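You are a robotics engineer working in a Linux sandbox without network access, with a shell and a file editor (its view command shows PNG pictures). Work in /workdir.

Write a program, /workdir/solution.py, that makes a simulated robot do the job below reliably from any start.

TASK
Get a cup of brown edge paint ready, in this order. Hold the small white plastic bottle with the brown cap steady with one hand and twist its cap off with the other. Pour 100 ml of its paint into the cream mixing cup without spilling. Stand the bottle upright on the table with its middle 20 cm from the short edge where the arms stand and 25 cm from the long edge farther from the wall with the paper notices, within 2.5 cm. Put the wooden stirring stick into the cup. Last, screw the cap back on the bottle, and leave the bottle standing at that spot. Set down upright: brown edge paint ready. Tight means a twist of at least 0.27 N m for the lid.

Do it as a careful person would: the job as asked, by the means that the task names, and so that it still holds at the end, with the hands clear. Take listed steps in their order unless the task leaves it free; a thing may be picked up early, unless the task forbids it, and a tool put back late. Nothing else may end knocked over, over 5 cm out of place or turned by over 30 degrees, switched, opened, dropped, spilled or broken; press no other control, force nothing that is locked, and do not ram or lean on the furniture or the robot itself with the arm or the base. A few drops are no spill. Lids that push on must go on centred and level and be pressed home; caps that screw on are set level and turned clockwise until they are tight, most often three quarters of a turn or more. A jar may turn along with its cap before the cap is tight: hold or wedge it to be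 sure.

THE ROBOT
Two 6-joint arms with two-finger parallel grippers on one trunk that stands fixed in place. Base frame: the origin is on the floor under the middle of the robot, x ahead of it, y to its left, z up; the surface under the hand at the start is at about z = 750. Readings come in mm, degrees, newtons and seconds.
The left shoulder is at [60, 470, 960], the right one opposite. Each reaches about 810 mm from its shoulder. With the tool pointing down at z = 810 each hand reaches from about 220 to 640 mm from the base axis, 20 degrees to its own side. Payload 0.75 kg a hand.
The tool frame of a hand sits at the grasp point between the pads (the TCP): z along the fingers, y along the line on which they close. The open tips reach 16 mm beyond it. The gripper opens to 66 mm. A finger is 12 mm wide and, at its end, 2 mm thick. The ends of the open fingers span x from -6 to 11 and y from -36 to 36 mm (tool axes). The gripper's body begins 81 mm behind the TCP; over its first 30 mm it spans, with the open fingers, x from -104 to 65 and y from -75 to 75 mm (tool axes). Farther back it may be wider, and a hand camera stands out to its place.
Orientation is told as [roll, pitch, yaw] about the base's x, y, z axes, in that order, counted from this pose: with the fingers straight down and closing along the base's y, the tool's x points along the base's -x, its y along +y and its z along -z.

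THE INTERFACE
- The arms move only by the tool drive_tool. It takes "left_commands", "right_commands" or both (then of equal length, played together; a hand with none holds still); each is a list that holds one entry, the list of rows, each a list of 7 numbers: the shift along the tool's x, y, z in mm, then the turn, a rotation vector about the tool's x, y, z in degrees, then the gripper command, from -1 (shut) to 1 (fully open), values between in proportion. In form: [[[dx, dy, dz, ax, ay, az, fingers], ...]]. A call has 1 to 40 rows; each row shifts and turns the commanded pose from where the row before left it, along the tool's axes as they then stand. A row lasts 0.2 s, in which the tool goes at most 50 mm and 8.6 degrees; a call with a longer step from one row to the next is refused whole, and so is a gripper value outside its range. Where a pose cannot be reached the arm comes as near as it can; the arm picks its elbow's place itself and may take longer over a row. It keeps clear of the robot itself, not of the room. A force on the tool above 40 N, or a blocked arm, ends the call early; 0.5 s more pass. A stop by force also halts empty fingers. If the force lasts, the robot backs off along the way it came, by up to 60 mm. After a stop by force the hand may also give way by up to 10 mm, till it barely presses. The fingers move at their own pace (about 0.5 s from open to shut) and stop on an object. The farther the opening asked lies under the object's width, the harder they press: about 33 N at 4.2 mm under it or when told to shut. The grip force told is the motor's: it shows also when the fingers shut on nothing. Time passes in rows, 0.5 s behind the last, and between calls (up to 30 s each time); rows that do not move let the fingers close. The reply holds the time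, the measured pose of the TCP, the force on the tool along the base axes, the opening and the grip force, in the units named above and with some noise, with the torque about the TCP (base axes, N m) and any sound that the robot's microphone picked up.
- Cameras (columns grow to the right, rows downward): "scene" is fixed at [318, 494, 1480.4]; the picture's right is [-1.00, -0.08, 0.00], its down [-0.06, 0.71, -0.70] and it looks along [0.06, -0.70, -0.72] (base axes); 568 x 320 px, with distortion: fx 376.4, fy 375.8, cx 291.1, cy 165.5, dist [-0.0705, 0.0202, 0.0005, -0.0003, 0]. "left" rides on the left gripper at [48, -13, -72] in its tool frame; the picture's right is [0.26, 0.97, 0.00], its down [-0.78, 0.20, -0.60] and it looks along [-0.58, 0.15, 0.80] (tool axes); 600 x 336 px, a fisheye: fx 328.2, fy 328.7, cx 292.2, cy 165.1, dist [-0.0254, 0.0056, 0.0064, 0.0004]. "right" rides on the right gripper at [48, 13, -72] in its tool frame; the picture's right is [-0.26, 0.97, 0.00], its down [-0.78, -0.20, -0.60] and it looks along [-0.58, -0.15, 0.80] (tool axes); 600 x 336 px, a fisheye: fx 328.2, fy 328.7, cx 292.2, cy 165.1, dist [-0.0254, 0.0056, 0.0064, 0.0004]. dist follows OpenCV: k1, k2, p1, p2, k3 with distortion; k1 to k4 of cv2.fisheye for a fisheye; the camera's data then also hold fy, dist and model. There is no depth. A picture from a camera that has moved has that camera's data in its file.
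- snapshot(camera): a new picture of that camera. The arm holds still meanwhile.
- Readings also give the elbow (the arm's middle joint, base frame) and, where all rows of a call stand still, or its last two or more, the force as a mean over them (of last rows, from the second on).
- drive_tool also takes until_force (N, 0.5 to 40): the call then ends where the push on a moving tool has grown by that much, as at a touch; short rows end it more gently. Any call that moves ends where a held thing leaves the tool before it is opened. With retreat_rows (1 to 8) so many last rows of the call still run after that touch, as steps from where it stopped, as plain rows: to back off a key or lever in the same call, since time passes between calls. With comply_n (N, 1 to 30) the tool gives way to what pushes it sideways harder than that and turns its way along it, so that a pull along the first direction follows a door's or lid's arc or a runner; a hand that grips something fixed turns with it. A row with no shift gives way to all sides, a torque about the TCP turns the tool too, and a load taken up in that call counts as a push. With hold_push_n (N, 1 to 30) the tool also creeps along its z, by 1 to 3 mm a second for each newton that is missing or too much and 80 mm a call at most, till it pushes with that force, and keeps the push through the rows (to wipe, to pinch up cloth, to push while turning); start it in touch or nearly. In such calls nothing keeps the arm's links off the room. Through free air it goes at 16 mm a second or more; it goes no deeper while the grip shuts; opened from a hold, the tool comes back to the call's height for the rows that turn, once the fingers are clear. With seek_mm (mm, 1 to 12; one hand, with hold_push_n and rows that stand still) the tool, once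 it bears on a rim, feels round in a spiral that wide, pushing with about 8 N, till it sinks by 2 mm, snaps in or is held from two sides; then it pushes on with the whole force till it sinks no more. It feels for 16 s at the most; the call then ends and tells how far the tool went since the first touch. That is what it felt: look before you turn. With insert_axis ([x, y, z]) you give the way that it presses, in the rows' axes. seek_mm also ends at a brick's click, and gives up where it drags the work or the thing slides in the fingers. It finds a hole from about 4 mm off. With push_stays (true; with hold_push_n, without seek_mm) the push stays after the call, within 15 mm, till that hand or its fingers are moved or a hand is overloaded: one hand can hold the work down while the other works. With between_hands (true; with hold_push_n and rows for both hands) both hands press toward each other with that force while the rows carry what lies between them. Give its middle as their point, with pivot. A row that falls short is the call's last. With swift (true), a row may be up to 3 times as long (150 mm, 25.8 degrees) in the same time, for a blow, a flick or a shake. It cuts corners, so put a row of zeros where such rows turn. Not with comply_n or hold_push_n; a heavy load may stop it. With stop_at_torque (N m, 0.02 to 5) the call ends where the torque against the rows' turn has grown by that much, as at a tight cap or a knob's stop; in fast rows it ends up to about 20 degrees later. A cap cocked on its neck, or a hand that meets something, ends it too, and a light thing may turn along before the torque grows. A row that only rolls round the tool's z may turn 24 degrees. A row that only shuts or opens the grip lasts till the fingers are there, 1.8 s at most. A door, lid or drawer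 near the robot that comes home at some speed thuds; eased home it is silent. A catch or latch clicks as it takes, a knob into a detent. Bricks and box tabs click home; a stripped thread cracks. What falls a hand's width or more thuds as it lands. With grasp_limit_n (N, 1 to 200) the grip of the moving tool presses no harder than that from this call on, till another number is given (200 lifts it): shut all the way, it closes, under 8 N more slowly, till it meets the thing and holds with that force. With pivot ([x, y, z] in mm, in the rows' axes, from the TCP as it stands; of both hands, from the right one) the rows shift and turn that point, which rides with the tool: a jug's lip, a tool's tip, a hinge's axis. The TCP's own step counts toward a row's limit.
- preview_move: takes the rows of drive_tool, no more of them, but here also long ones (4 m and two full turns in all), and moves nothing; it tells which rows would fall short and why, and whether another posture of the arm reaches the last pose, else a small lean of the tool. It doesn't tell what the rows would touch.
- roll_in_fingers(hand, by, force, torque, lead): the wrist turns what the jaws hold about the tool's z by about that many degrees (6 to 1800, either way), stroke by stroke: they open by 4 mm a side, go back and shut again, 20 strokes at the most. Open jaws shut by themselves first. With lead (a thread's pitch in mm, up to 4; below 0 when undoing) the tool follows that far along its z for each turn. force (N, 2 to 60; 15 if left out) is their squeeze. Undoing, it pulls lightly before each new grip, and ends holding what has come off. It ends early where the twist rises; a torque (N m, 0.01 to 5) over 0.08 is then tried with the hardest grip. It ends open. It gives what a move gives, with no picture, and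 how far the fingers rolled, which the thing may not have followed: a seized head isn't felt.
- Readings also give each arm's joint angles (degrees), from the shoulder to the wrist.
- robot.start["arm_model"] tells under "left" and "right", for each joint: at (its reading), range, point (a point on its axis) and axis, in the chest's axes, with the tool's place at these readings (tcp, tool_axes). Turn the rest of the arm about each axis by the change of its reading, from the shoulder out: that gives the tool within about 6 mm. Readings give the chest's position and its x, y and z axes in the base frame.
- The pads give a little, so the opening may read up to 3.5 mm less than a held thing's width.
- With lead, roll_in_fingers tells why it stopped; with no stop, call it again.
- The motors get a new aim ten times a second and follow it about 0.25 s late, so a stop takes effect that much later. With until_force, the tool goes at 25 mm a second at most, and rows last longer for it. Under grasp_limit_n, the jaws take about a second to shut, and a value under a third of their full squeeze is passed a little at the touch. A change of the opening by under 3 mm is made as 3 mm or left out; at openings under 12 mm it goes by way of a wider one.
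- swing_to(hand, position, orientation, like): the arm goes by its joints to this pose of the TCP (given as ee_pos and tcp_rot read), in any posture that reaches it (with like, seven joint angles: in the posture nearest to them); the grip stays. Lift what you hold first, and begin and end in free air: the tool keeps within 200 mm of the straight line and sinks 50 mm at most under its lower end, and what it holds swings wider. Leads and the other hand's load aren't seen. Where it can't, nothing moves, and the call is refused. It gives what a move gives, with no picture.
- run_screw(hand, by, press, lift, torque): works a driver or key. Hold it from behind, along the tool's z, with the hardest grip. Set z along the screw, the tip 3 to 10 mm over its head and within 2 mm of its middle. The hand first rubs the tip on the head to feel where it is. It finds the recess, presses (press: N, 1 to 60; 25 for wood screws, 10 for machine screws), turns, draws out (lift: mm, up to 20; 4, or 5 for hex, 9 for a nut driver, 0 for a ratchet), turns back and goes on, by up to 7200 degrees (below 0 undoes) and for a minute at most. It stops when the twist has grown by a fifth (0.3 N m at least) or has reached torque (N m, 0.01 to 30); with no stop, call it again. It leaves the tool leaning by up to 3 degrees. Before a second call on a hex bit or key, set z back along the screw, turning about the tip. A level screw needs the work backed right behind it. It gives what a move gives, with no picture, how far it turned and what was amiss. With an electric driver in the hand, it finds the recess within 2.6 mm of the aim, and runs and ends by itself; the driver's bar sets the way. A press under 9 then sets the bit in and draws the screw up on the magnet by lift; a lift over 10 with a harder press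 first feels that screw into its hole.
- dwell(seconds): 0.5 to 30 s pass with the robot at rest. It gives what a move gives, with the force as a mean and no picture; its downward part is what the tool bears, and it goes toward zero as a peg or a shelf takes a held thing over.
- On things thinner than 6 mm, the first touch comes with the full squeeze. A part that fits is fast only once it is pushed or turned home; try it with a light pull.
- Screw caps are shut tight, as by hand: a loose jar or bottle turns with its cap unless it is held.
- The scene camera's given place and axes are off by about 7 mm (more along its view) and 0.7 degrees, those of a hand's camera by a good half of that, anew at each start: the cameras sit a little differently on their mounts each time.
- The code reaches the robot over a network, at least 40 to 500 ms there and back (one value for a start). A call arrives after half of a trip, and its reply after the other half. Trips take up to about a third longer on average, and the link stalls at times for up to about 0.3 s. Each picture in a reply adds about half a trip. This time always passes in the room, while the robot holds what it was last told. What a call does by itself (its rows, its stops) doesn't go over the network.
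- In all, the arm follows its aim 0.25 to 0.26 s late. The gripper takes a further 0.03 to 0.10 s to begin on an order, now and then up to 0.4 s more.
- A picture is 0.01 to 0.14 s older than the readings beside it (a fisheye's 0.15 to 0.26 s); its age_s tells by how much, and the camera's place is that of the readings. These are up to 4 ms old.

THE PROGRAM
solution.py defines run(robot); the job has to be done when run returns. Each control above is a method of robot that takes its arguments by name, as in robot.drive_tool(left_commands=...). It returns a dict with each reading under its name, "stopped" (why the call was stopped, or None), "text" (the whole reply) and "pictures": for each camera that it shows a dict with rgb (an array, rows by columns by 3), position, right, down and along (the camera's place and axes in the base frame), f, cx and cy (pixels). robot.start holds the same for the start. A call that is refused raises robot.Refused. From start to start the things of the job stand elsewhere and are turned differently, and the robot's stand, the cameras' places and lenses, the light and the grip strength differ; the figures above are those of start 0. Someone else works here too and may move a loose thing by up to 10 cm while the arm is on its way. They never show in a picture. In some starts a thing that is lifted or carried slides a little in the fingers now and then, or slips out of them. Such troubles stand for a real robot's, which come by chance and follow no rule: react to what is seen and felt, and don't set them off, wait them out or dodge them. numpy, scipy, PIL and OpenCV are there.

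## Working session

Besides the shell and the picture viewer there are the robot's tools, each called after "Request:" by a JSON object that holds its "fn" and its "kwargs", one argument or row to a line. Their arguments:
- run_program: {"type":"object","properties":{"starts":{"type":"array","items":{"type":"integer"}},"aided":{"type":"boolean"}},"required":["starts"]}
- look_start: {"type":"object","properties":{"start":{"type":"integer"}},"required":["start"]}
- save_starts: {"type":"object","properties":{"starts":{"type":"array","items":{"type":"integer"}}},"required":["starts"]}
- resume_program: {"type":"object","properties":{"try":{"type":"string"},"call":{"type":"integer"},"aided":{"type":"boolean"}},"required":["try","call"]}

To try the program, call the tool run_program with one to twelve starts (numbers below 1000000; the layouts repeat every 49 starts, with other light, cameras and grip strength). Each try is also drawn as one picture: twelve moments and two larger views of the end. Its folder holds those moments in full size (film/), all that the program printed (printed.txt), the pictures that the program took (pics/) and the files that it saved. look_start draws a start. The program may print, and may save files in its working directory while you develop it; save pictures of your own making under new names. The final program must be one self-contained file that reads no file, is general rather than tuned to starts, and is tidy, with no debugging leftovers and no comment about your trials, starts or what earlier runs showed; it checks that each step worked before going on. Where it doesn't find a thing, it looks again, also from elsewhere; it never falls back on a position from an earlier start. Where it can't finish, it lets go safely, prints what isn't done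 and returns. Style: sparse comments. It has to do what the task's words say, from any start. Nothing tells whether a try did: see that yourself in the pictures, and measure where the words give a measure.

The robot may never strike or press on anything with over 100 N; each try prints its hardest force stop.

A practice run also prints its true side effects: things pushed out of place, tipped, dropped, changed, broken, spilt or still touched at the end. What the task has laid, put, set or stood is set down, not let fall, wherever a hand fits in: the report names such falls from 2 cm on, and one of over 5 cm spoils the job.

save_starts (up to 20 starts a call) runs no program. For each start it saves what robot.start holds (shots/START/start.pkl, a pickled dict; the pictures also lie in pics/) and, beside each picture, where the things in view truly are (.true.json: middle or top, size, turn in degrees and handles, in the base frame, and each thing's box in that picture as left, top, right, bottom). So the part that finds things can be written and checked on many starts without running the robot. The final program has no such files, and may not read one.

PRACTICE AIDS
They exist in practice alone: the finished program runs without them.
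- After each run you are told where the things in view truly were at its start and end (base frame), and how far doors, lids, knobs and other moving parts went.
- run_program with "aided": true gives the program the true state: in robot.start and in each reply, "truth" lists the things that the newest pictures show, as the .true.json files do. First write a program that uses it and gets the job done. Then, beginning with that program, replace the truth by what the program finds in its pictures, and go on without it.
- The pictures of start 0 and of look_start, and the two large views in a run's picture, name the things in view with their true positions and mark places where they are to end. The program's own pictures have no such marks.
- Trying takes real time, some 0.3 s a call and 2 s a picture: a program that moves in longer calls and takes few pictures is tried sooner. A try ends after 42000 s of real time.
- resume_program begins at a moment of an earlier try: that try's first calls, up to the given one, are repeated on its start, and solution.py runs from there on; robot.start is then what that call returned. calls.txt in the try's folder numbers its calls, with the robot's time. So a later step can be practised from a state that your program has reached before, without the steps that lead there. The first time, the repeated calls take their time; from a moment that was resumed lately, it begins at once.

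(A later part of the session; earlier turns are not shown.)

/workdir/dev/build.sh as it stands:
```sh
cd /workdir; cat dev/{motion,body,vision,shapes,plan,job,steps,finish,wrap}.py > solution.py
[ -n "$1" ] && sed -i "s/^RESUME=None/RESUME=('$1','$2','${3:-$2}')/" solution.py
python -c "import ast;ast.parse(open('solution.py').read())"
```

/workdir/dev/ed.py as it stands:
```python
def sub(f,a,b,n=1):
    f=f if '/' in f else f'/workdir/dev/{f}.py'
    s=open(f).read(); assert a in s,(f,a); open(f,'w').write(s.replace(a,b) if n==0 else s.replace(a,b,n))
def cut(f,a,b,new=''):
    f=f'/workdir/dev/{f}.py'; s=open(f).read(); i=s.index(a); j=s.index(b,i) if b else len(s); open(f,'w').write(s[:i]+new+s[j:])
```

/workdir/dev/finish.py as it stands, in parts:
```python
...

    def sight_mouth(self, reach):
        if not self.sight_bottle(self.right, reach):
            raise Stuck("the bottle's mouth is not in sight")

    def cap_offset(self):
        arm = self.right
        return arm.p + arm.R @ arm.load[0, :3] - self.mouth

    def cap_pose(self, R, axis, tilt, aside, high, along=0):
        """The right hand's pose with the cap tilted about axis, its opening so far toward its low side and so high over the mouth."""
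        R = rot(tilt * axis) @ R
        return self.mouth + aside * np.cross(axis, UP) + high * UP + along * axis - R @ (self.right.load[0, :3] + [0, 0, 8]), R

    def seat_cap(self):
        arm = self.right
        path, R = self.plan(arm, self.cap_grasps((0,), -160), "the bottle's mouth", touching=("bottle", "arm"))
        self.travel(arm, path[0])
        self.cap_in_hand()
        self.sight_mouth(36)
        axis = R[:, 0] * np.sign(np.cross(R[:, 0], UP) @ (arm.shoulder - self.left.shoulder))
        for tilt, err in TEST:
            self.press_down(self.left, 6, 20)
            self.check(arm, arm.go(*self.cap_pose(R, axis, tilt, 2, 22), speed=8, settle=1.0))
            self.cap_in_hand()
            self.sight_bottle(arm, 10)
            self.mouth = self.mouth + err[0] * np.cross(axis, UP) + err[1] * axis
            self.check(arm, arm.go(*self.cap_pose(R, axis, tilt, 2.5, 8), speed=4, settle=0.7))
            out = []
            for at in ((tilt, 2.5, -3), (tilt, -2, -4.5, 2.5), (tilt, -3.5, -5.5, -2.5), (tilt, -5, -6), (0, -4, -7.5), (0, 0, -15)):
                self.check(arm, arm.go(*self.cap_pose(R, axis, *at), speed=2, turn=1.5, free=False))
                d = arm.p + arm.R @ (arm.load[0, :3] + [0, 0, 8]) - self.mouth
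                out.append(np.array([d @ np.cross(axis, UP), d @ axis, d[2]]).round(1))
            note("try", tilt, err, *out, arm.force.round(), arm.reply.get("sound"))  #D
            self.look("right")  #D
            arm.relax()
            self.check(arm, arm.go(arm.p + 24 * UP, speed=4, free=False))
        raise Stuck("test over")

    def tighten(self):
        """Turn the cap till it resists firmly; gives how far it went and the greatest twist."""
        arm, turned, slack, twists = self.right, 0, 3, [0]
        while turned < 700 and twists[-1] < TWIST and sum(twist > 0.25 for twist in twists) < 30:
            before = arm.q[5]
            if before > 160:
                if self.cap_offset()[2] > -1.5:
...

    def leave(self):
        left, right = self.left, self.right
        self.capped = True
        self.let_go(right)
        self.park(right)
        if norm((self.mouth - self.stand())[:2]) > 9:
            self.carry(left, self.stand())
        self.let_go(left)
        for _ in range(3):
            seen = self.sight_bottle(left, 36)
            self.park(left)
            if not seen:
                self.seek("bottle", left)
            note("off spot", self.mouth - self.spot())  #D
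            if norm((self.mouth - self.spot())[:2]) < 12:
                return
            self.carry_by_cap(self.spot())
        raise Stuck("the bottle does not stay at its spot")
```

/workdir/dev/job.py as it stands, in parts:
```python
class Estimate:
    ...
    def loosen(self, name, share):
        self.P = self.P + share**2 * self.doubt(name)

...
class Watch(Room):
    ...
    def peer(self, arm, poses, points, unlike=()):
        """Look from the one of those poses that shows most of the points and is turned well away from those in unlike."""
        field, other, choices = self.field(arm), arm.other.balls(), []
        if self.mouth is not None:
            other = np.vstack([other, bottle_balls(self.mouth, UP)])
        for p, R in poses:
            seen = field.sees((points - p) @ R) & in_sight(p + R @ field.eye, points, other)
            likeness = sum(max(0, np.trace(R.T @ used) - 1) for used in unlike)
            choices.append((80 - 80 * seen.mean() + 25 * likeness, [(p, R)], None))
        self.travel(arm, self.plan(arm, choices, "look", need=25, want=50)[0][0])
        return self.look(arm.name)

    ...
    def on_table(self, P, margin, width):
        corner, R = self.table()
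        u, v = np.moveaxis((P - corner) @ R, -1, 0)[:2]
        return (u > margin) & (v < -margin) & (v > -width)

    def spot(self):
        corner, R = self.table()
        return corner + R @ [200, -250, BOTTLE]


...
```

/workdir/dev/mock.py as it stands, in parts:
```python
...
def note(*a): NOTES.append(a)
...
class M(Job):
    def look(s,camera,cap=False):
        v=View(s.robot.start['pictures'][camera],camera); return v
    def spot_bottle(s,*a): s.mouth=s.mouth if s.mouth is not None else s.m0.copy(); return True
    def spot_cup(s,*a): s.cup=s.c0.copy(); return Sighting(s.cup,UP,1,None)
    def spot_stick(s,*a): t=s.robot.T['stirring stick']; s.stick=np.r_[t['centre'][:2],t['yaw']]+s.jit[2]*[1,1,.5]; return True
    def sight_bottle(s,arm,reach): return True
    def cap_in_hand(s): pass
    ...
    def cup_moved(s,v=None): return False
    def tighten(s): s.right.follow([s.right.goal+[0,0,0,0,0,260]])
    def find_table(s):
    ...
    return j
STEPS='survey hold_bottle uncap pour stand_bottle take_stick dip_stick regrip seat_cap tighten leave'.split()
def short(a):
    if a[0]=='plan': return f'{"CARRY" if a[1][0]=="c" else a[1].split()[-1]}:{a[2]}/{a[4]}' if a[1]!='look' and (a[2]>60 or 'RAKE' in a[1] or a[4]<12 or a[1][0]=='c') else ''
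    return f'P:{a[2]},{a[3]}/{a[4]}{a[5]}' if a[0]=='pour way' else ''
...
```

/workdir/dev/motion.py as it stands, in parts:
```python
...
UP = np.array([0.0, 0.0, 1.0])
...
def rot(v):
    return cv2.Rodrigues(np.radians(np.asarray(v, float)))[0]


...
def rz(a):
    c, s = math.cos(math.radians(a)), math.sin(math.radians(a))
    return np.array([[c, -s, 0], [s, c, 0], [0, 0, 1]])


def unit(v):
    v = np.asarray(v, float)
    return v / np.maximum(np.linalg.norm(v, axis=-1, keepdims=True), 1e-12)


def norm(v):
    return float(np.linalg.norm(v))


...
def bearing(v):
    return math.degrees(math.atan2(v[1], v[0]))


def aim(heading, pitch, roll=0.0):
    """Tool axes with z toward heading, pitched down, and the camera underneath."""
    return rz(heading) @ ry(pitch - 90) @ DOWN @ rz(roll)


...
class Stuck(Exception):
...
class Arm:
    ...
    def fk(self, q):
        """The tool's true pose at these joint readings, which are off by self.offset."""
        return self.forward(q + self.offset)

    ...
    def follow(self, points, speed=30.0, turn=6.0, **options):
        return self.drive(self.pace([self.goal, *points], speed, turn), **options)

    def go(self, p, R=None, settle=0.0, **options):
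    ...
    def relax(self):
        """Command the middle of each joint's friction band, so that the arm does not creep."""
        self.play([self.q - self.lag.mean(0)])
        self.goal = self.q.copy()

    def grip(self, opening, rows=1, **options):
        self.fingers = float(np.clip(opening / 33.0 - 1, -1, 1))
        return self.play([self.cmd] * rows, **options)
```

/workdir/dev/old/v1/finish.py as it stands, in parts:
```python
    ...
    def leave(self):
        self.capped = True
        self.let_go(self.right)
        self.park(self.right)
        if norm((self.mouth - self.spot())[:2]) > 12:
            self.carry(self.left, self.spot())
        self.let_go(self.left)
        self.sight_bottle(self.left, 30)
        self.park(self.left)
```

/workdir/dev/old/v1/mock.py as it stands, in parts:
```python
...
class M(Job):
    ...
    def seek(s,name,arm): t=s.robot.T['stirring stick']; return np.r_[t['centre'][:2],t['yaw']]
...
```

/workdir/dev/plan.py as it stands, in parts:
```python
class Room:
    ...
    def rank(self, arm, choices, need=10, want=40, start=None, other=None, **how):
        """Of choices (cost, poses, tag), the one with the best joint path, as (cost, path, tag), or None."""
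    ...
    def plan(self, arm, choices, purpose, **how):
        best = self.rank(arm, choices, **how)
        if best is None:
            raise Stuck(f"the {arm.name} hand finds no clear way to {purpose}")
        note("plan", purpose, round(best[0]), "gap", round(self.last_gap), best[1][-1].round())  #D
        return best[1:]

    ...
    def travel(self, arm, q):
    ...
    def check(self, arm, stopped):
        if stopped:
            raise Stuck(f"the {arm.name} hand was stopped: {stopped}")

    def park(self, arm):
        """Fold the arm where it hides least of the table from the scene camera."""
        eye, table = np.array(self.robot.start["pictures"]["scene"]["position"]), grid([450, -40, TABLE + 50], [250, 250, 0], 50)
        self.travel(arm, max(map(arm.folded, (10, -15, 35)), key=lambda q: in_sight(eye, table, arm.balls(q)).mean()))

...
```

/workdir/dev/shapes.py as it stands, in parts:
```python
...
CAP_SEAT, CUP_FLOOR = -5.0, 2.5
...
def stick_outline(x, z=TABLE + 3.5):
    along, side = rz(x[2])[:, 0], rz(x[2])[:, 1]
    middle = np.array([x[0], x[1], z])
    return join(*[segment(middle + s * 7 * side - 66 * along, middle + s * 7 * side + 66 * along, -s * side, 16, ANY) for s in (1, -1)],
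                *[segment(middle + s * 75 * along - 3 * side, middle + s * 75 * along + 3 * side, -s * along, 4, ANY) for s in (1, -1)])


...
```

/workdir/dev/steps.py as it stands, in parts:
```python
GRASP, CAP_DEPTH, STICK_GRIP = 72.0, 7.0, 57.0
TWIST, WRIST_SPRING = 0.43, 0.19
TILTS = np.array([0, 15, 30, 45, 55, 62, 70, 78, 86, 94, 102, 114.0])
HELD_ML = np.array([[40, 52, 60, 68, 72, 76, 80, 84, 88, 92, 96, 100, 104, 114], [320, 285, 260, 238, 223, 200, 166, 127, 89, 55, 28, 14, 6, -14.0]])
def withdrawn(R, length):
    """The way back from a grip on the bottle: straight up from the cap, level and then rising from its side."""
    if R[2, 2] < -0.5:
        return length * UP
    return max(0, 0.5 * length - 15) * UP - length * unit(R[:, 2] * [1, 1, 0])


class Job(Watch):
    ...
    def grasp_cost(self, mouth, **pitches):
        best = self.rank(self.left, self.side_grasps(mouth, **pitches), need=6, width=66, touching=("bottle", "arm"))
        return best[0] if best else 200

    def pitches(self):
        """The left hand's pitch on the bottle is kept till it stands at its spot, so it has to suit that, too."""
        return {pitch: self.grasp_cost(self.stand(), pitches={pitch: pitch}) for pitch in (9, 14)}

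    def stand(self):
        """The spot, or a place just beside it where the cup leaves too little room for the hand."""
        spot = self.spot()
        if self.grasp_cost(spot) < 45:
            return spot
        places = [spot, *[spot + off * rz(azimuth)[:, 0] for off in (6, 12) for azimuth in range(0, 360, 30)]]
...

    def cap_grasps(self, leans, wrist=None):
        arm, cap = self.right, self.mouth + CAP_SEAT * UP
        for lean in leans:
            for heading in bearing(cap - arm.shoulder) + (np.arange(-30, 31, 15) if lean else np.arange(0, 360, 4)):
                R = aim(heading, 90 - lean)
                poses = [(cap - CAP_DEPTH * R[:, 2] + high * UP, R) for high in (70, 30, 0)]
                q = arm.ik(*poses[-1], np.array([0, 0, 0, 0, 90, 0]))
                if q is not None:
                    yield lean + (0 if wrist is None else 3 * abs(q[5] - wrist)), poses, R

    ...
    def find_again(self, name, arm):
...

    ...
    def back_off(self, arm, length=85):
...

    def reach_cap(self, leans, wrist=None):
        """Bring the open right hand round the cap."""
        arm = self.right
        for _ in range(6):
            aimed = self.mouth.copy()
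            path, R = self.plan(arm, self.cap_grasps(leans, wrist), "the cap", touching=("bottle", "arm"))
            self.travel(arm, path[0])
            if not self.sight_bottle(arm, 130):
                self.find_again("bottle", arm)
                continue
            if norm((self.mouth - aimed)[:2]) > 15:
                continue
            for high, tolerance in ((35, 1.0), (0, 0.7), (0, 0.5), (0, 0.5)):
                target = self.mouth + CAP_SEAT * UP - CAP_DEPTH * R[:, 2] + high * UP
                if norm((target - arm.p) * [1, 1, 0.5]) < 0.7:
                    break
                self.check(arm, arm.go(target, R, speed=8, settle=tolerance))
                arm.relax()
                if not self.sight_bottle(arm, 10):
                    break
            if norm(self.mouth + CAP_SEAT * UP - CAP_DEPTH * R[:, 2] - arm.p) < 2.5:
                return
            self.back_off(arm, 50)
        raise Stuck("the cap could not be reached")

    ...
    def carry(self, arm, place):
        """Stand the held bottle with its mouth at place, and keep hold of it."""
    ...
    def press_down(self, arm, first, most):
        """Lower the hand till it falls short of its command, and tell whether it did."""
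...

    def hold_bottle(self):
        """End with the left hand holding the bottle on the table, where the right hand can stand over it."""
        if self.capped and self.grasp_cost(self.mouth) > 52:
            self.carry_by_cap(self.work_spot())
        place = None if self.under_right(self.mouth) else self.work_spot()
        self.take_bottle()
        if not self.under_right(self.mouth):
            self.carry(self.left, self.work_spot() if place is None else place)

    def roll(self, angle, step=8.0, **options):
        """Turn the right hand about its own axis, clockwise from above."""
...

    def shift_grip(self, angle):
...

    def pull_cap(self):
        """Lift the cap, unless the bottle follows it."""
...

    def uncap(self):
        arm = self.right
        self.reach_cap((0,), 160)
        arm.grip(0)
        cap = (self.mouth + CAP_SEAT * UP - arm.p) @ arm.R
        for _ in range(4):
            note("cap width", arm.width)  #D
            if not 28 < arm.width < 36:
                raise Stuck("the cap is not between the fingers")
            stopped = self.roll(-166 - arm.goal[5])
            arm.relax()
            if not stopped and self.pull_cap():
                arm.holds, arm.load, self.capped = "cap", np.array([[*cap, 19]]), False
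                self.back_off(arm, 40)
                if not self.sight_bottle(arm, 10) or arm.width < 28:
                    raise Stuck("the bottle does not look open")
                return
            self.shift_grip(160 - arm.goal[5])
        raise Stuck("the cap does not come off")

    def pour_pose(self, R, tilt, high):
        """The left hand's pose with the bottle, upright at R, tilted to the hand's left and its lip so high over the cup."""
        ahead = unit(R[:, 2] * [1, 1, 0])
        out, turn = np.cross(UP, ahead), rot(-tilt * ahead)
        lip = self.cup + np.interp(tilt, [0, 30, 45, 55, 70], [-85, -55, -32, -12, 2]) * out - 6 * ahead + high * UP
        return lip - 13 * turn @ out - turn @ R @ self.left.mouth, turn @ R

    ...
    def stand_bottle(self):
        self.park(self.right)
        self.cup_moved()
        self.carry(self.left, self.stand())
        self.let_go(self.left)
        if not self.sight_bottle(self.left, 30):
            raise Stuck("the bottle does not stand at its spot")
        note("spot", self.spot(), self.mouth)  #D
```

View /workdir/view/a.png

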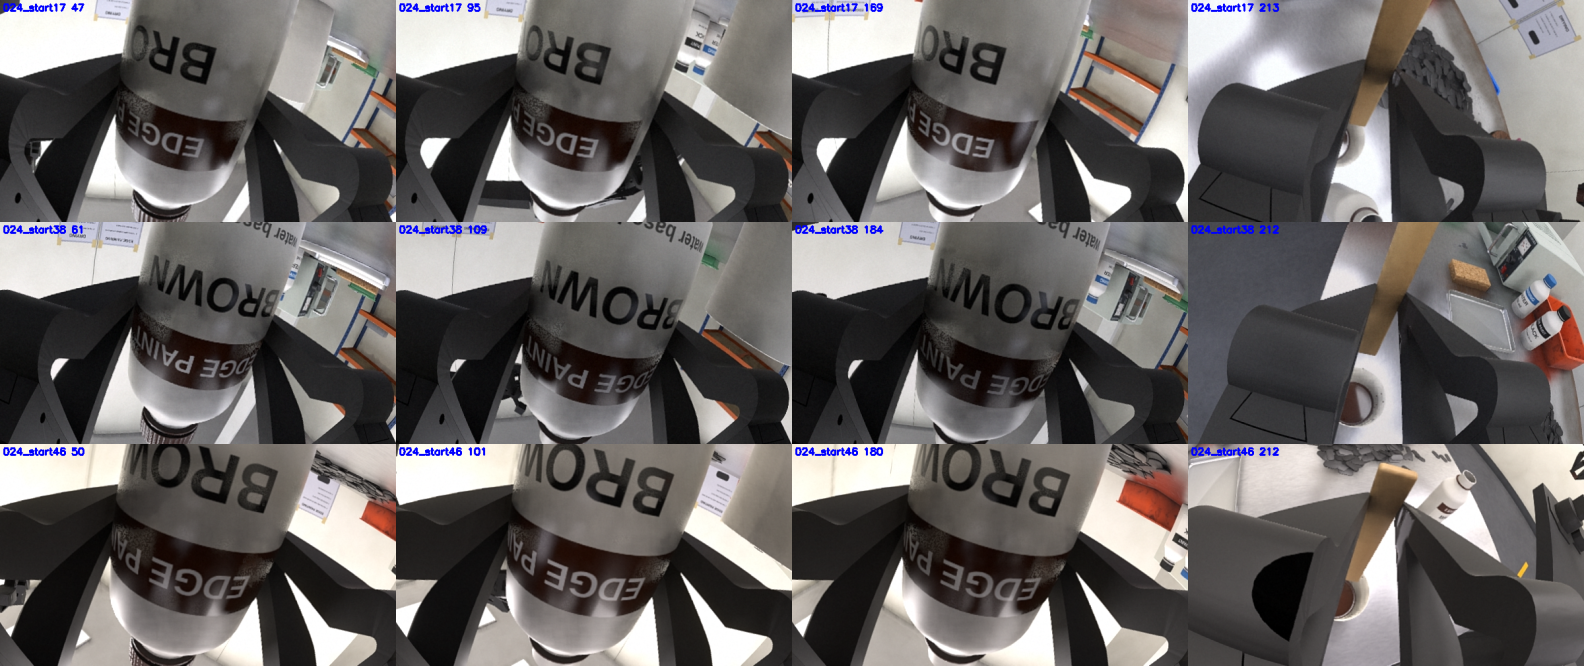

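```bash
cd /workdir/dev; python - <<'E'
from ed import *
sub('steps','''    """The way back from a grip on the bottle: straight up from the cap, level and then rising from its side."""
    if R[2, 2] < -0.5:
        return length * UP
''','''    """The way back from a grip on the bottle, along which the hand's camera keeps it in sight."""
    if R[2, 2] < -0.5:
        return length * unit(UP - 3 * R[:, 2] * [1, 1, 0])
''')
sub('steps','''TWIST, WRIST_SPRING = 0.43, 0.19
''','''TWIST, WRIST_SPRING, HOOK = 0.43, 0.19, 11.0
''')
cut('steps','    def pitches(self):','    def cap_grasps','''    def pitches(self):
        """The left hand's pitch on the bottle is kept till it stands at its spot, so it has to suit that, too."""
        return {pitch: self.grasp_cost(self.spot(), pitches={pitch: pitch}) for pitch in (9, 14)}

''')
sub('steps',"+ high * UP, R) for high in (70, 30, 0)]","+ withdrawn(R, back), R) for back in (70, 30, 0)]")
sub('steps','''            for high, tolerance in ((35, 1.0), (0, 0.7), (0, 0.5), (0, 0.5)):
                target = self.mouth + CAP_SEAT * UP - CAP_DEPTH * R[:, 2] + high * UP''','''            for back, tolerance in ((35, 1.0), (0, 0.7), (0, 0.5), (0, 0.5)):
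                target = self.mouth + CAP_SEAT * UP - CAP_DEPTH * R[:, 2] + withdrawn(R, back)''')
sub('steps','''    def hold_bottle(self):''','''    def hindrance(self, cup):
        """How much a cup at that place would hinder the left hand at the bottle's spot."""
        self.cup, actual = cup, self.cup
        cost = self.grasp_cost(self.spot()) if norm((cup - self.spot())[:2]) > 75 else 200
        self.cup = actual
        return cost

    def cup_shifts(self, arm):
        """Ways to take the cup by its rim and set it a little aside."""
        things = np.vstack([self.mouth + [0, 0, 0], *stick_outline(self.stick)[0]])
        for shift in (length * rz(azimuth)[:, 0] for length in (42, 90) for azimuth in range(0, 360, 30)):
            way = np.linspace(self.cup, self.cup + shift, 4)[1:]
            gaps = np.linalg.norm((way[:, None] - things)[..., :2], axis=-1).min(0)
            if gaps[0] < 75 or gaps[1:].min() < 38 or not self.on_table(way[-1], 45, 330):
                continue
            cost = self.hindrance(way[-1]) + norm(shift)
            for lean, off, side in itertools.product((15, 30, 45), (-30, 0, 30), (1, -1)) if cost < 200 else ():
                R = aim(bearing(self.cup - arm.shoulder) + off, 90 - lean)
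                out = side * R[:, 1]
                R = rot(4.4 * np.cross(UP, out)) @ R
                p = self.cup + 33.3 * out - 12 * UP - 8 * R[:, 2]
                places = p + withdrawn(R, 120) - 20 * out, p + 42 * UP, p, p + 12 * UP, p + shift + 12 * UP, p + shift + 50 * UP
                yield cost + 0.3 * abs(lean - 30), [(place, R) for place in places], None

    def make_room(self):
        """Set the cup aside if it stands in the way at the bottle's spot."""
        for _ in range(4):
            if self.hindrance(self.cup) < 45:
                return
            arms = [arm for arm in self.arms.values() if not arm.holds]
            self.seek("stick", arms[0])
            plans = [(self.rank(arm, self.cup_shifts(arm), width=26, touching=("cup",)), arm) for arm in arms]
            best, arm = min(plans, key=lambda plan: plan[0][0] if plan[0] else math.inf)
            if not best:
                return
            path = best[1]
            note("cup shift", arm.name, round(best[0]), self.cup, arm.fk(path[4])[0] - arm.fk(path[3])[0])  #D
            arm.grip(66)
            self.travel(arm, path[0])
            if not self.cup_moved(self.look(arm.name)):
                arm.grip(26)
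                for q in path[1:3]:
                    self.check(arm, arm.go(*arm.fk(q), speed=10, settle=1.5))
                arm.relax()
                arm.grip(0, grasp_limit_n=20)
                self.look(arm.name)  #D
                self.check(arm, arm.follow(path[3:5], speed=6))
                self.press_down(arm, 15, 30)
                self.look(arm.name)  #D
                arm.grip(26, rows=3, grasp_limit_n=200)
                self.check(arm, arm.go(*arm.fk(path[5]), speed=8))
                arm.grip(66)
                self.cup = self.cup + arm.fk(path[4])[0] - arm.fk(path[3])[0]
                self.known.loosen("cup", 1)
            self.find_again("cup", arm)
            self.park(arm)

    def hold_bottle(self):''')
sub('steps','self.mouth + [0, 0, 0], ','self.mouth, ')
cut('steps','    def uncap(self):','    def pour_pose','''    def unscrew(self):
        arm = self.right
        for _ in range(4):
            note("cap width", arm.width)  #D
            if not 28 < arm.width < 36:
                raise Stuck("the cap is not between the fingers")
            stopped = self.roll(-166 - arm.goal[5])
            arm.relax()
            if not stopped and self.pull_cap():
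                return
            self.shift_grip(160 - arm.goal[5])
        raise Stuck("the cap does not come off")

    def uncap(self):
        arm = self.right
        self.reach_cap((0,), 160)
        arm.grip(0)
        cap = (self.mouth + CAP_SEAT * UP - arm.p) @ arm.R
        self.unscrew()
        arm.holds, arm.load, self.capped = "cap", np.array([[*cap, 19]]), False
        self.back_off(arm, 40)
        if not self.sight_bottle(arm, 10) or arm.width < 28:
            raise Stuck("the bottle does not look open")

''')
sub('steps','self.carry(self.left, self.stand())','self.carry(self.left, self.spot())')
cut('finish','    def sight_mouth(self','    def leave','''    def cap_offset(self):
        """Where the held cap's opening is, from the bottle's mouth."""
        arm = self.right
        return arm.p + arm.R @ (arm.load[0, :3] + [0, 0, 8]) - self.mouth

    def cap_pose(self, R, axis, tilt, aside, high, along=0):
        """The right hand's pose with the cap tilted about axis, its opening so far toward its low side and so high over the mouth."""
        R = rot(tilt * axis) @ R
        return self.mouth + aside * np.cross(axis, UP) + high * UP + along * axis - R @ (self.right.load[0, :3] + [0, 0, 8]), R

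    def hooks(self):
        for cost, _, R in self.cap_grasps((0,), -140):
            for axis in (R[:, 0], -R[:, 0]):
                poses = [self.cap_pose(R, axis, *at) for at in ((0, 0, 60), (HOOK, 2.5, 22), (HOOK, -5, -6), (0, 0, -15))]
                yield cost - 10 * np.cross(axis, UP) @ self.left.R[:, 2], poses, (R, axis)

    def seat_cap(self):
        """Hook the tilted cap's low side over the neck, then level it; tells whether it sank on."""
        arm = self.right
        path, way = self.plan(arm, self.hooks(), "the bottle's mouth", touching=("bottle", "arm"))
        self.travel(arm, path[0])
        self.cap_in_hand()
        if not self.sight_bottle(arm, 36):
            raise Stuck("the bottle's mouth is not in sight")
        self.check(arm, arm.go(*self.cap_pose(*way, HOOK, 2.5, 22), speed=8, settle=1.0))
        self.sight_bottle(arm, 6)
        self.check(arm, arm.go(*self.cap_pose(*way, HOOK, 2.5, 8), speed=4, settle=0.7))
        for at in ((HOOK, 2.5, -3), (HOOK, -2, -4.5, 2.5), (HOOK, -3.5, -5.5, -2.5), (HOOK, -5, -6), (0, -4, -7.5), (0, 0, -14)):
            self.check(arm, arm.go(*self.cap_pose(*way, *at), speed=2, turn=1.5, free=False))
            note("hook", self.cap_offset(), arm.force.round())  #D
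        self.look("right")  #D
        return self.cap_offset()[2] < -4.5

    def tighten(self):
        """Turn the cap till it resists firmly; tells whether it went far enough for that to mean tight."""
        arm, turned, slack, twists, seat = self.right, 0, 3, [0], self.cap_offset()
        while turned < 700 and twists[-1] < TWIST and sum(twist > 0.25 for twist in twists) < 30:
            before = arm.q[5]
            if before > 160:
                arm.relax()
                if self.pull_cap():
                    return False
                self.shift_grip(-150)
                continue
            if slack < 3:
                self.roll(np.clip((TWIST + 0.06 - arm.twist) / WRIST_SPRING, 0.6, 3))
                slack = slack + 1 if abs(arm.twist) < 0.13 else 0
            elif self.roll(min(168 - before, 50), 5 if turned < 180 else 1.5, stop_at_torque=0.12):
                slack = 0
            turned += arm.q[5] - before
            twists.append(arm.twist)
            note("twist", turned, arm.twist, self.cap_offset(), arm.reply.get("sound"))  #D
            # A cap that only lies on the rim wanders off as it turns.
            if norm((self.cap_offset() - seat)[:2]) > 8:
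                return False
        self.look("right")  #D
        print(f"[{turned:.0f} {max(twists):.2f}]", end=" ")  #D
        return turned > 180 and max(twists) > 0.34

    def screw_cap(self):
        arm = self.right
        for _ in range(6):
            if self.seat_cap():
                if self.tighten():
                    return
                self.unscrew()
            arm.relax()
            self.check(arm, arm.go(arm.p + 45 * UP, speed=6, free=False))
        raise Stuck("the cap does not take the thread")

''')
sub('finish','self.stand()','self.spot()',0)
sub('wrap',"survey hold_bottle uncap pour stand_bottle take_stick dip_stick regrip seat_cap tighten leave","survey make_room hold_bottle uncap pour stand_bottle take_stick dip_stick regrip screw_cap leave")
cut('wrap','TEST=','STEPS=')
sub('mock',"survey hold_bottle uncap pour stand_bottle take_stick dip_stick regrip seat_cap tighten leave","survey make_room hold_bottle uncap pour stand_bottle take_stick dip_stick regrip screw_cap leave")
sub('mock',"[0,0,0,0,0,260]])","[0,0,0,0,0,260]]); return True")
sub('mock',"    def spot_cup(s,*a): s.cup=s.c0.copy();","    def spot_cup(s,*a): s.cup=s.c0.copy() if s.cup is None else s.cup;")
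sub('mock',"    if a[0]=='plan'","    if a[0]=='cup shift': return f'CUP {a[1]} {a[2]} {a[4][:2].round()}'\n    if a[0]=='plan'")
E
(OMP_NUM_THREADS=1 python mock.py "range(0,49,2)" 1 > m0.txt &  OMP_NUM_THREADS=1 python mock.py "range(1,49,2)" 1 > m1.txt; wait); sort -n m0.txt m1.txt | grep -E "FAIL|CUP|Trace|Error" | cut -c1-200; wc -l m0.txt m1.txt
```

```text
4  8 | CUP left 83 [36. 21.] P:23,20/40(315, 210, 12) CARRY:38/23
12  9 | CUP left 87 [21. 36.] bottle:64/38 P:25,25/40(330, 210, 18) CARRY:38/23 RAKE:73/27 bottle:62/25
15  8 | CUP left 84 [36. 21.] P:24,16/40(315, 210, 8) CARRY:47/40
19  10 | CUP left 86 [36. 21.] CARRY:7/40 P:24,37/40(315, 250, 24) CARRY:38/23
25  9 | CUP left 70 [36. 21.] P:36,26/40(315, 210, 18) CARRY:26/23
33  10 | CUP left 94 [21. 36.] CUP left 71 [36. 21.] CARRY:6/40 P:25,21/40(285, 210, 12) CARRY:38/40
  25 m0.txt
  24 m1.txt
  49 total
```

```bash
cd /workdir/dev; python - <<'E'
from ed import *
sub('steps','''        for _ in range(4):
            if self.hindrance(self.cup) < 45:
                return
''','''        home = self.cup
        for _ in range(4):
            if self.hindrance(self.cup) < (50 if norm(self.cup - home) < 25 else 100):
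                return
''')
E
for seed in 1 2; do OMP_NUM_THREADS=1 python mock.py "(4,12,15,19,25,33)" $seed > m$seed.txt & done; wait; cut -c1-200 m1.txt m2.txt; cd ..; bash dev/build.sh
```

```text
4  6 | bottle:79/20 P:23,18/40(330, 210, 10) CARRY:54/19 bottle:77/20
12  9 | CUP left 87 [21. 36.] bottle:64/38 P:25,25/40(330, 210, 18) CARRY:38/23 RAKE:73/27 bottle:62/25
15  9 | CUP left 84 [36. 21.] P:24,16/40(315, 210, 8) CARRY:47/40
19  9 | CUP left 86 [36. 21.] CARRY:7/40 P:24,37/40(315, 250, 24) CARRY:38/23
25  7 | CUP left 70 [36. 21.] P:36,26/40(315, 210, 18) CARRY:26/23
33  8 | CUP left 94 [21. 36.] CARRY:6/40 bottle:65/40 P:25,16/40(315, 210, 8) CARRY:70/39 bottle:77/35
4  6 | bottle:79/20 P:23,18/40(330, 210, 10) CARRY:55/20 bottle:79/19
12  9 | CUP left 86 [36. 21.] bottle:64/39 P:27,27/37(315, 210, 16) CARRY:37/23 RAKE:72/20
15  8 | CUP left 85 [21. 36.] P:24,17/40(330, 210, 8) CARRY:46/40 stick:45/8
19  10 | CUP left 84 [36. 21.] CARRY:7/40 P:24,39/40(315, 250, 24) CARRY:36/23
25 FAIL stand_bottle: the left hand finds no clear way to carry the bottle [ 367. -208.] [443.  37.] [ 400. -140.] 7 | CUP left 68 [36. 21.] P:41,16/40(315, 210, 8)
33  9 | CUP left 91 [36. 21.] CARRY:6/40 P:25,18/40(315, 210, 10) CARRY:63/20 bottle:70/38
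```

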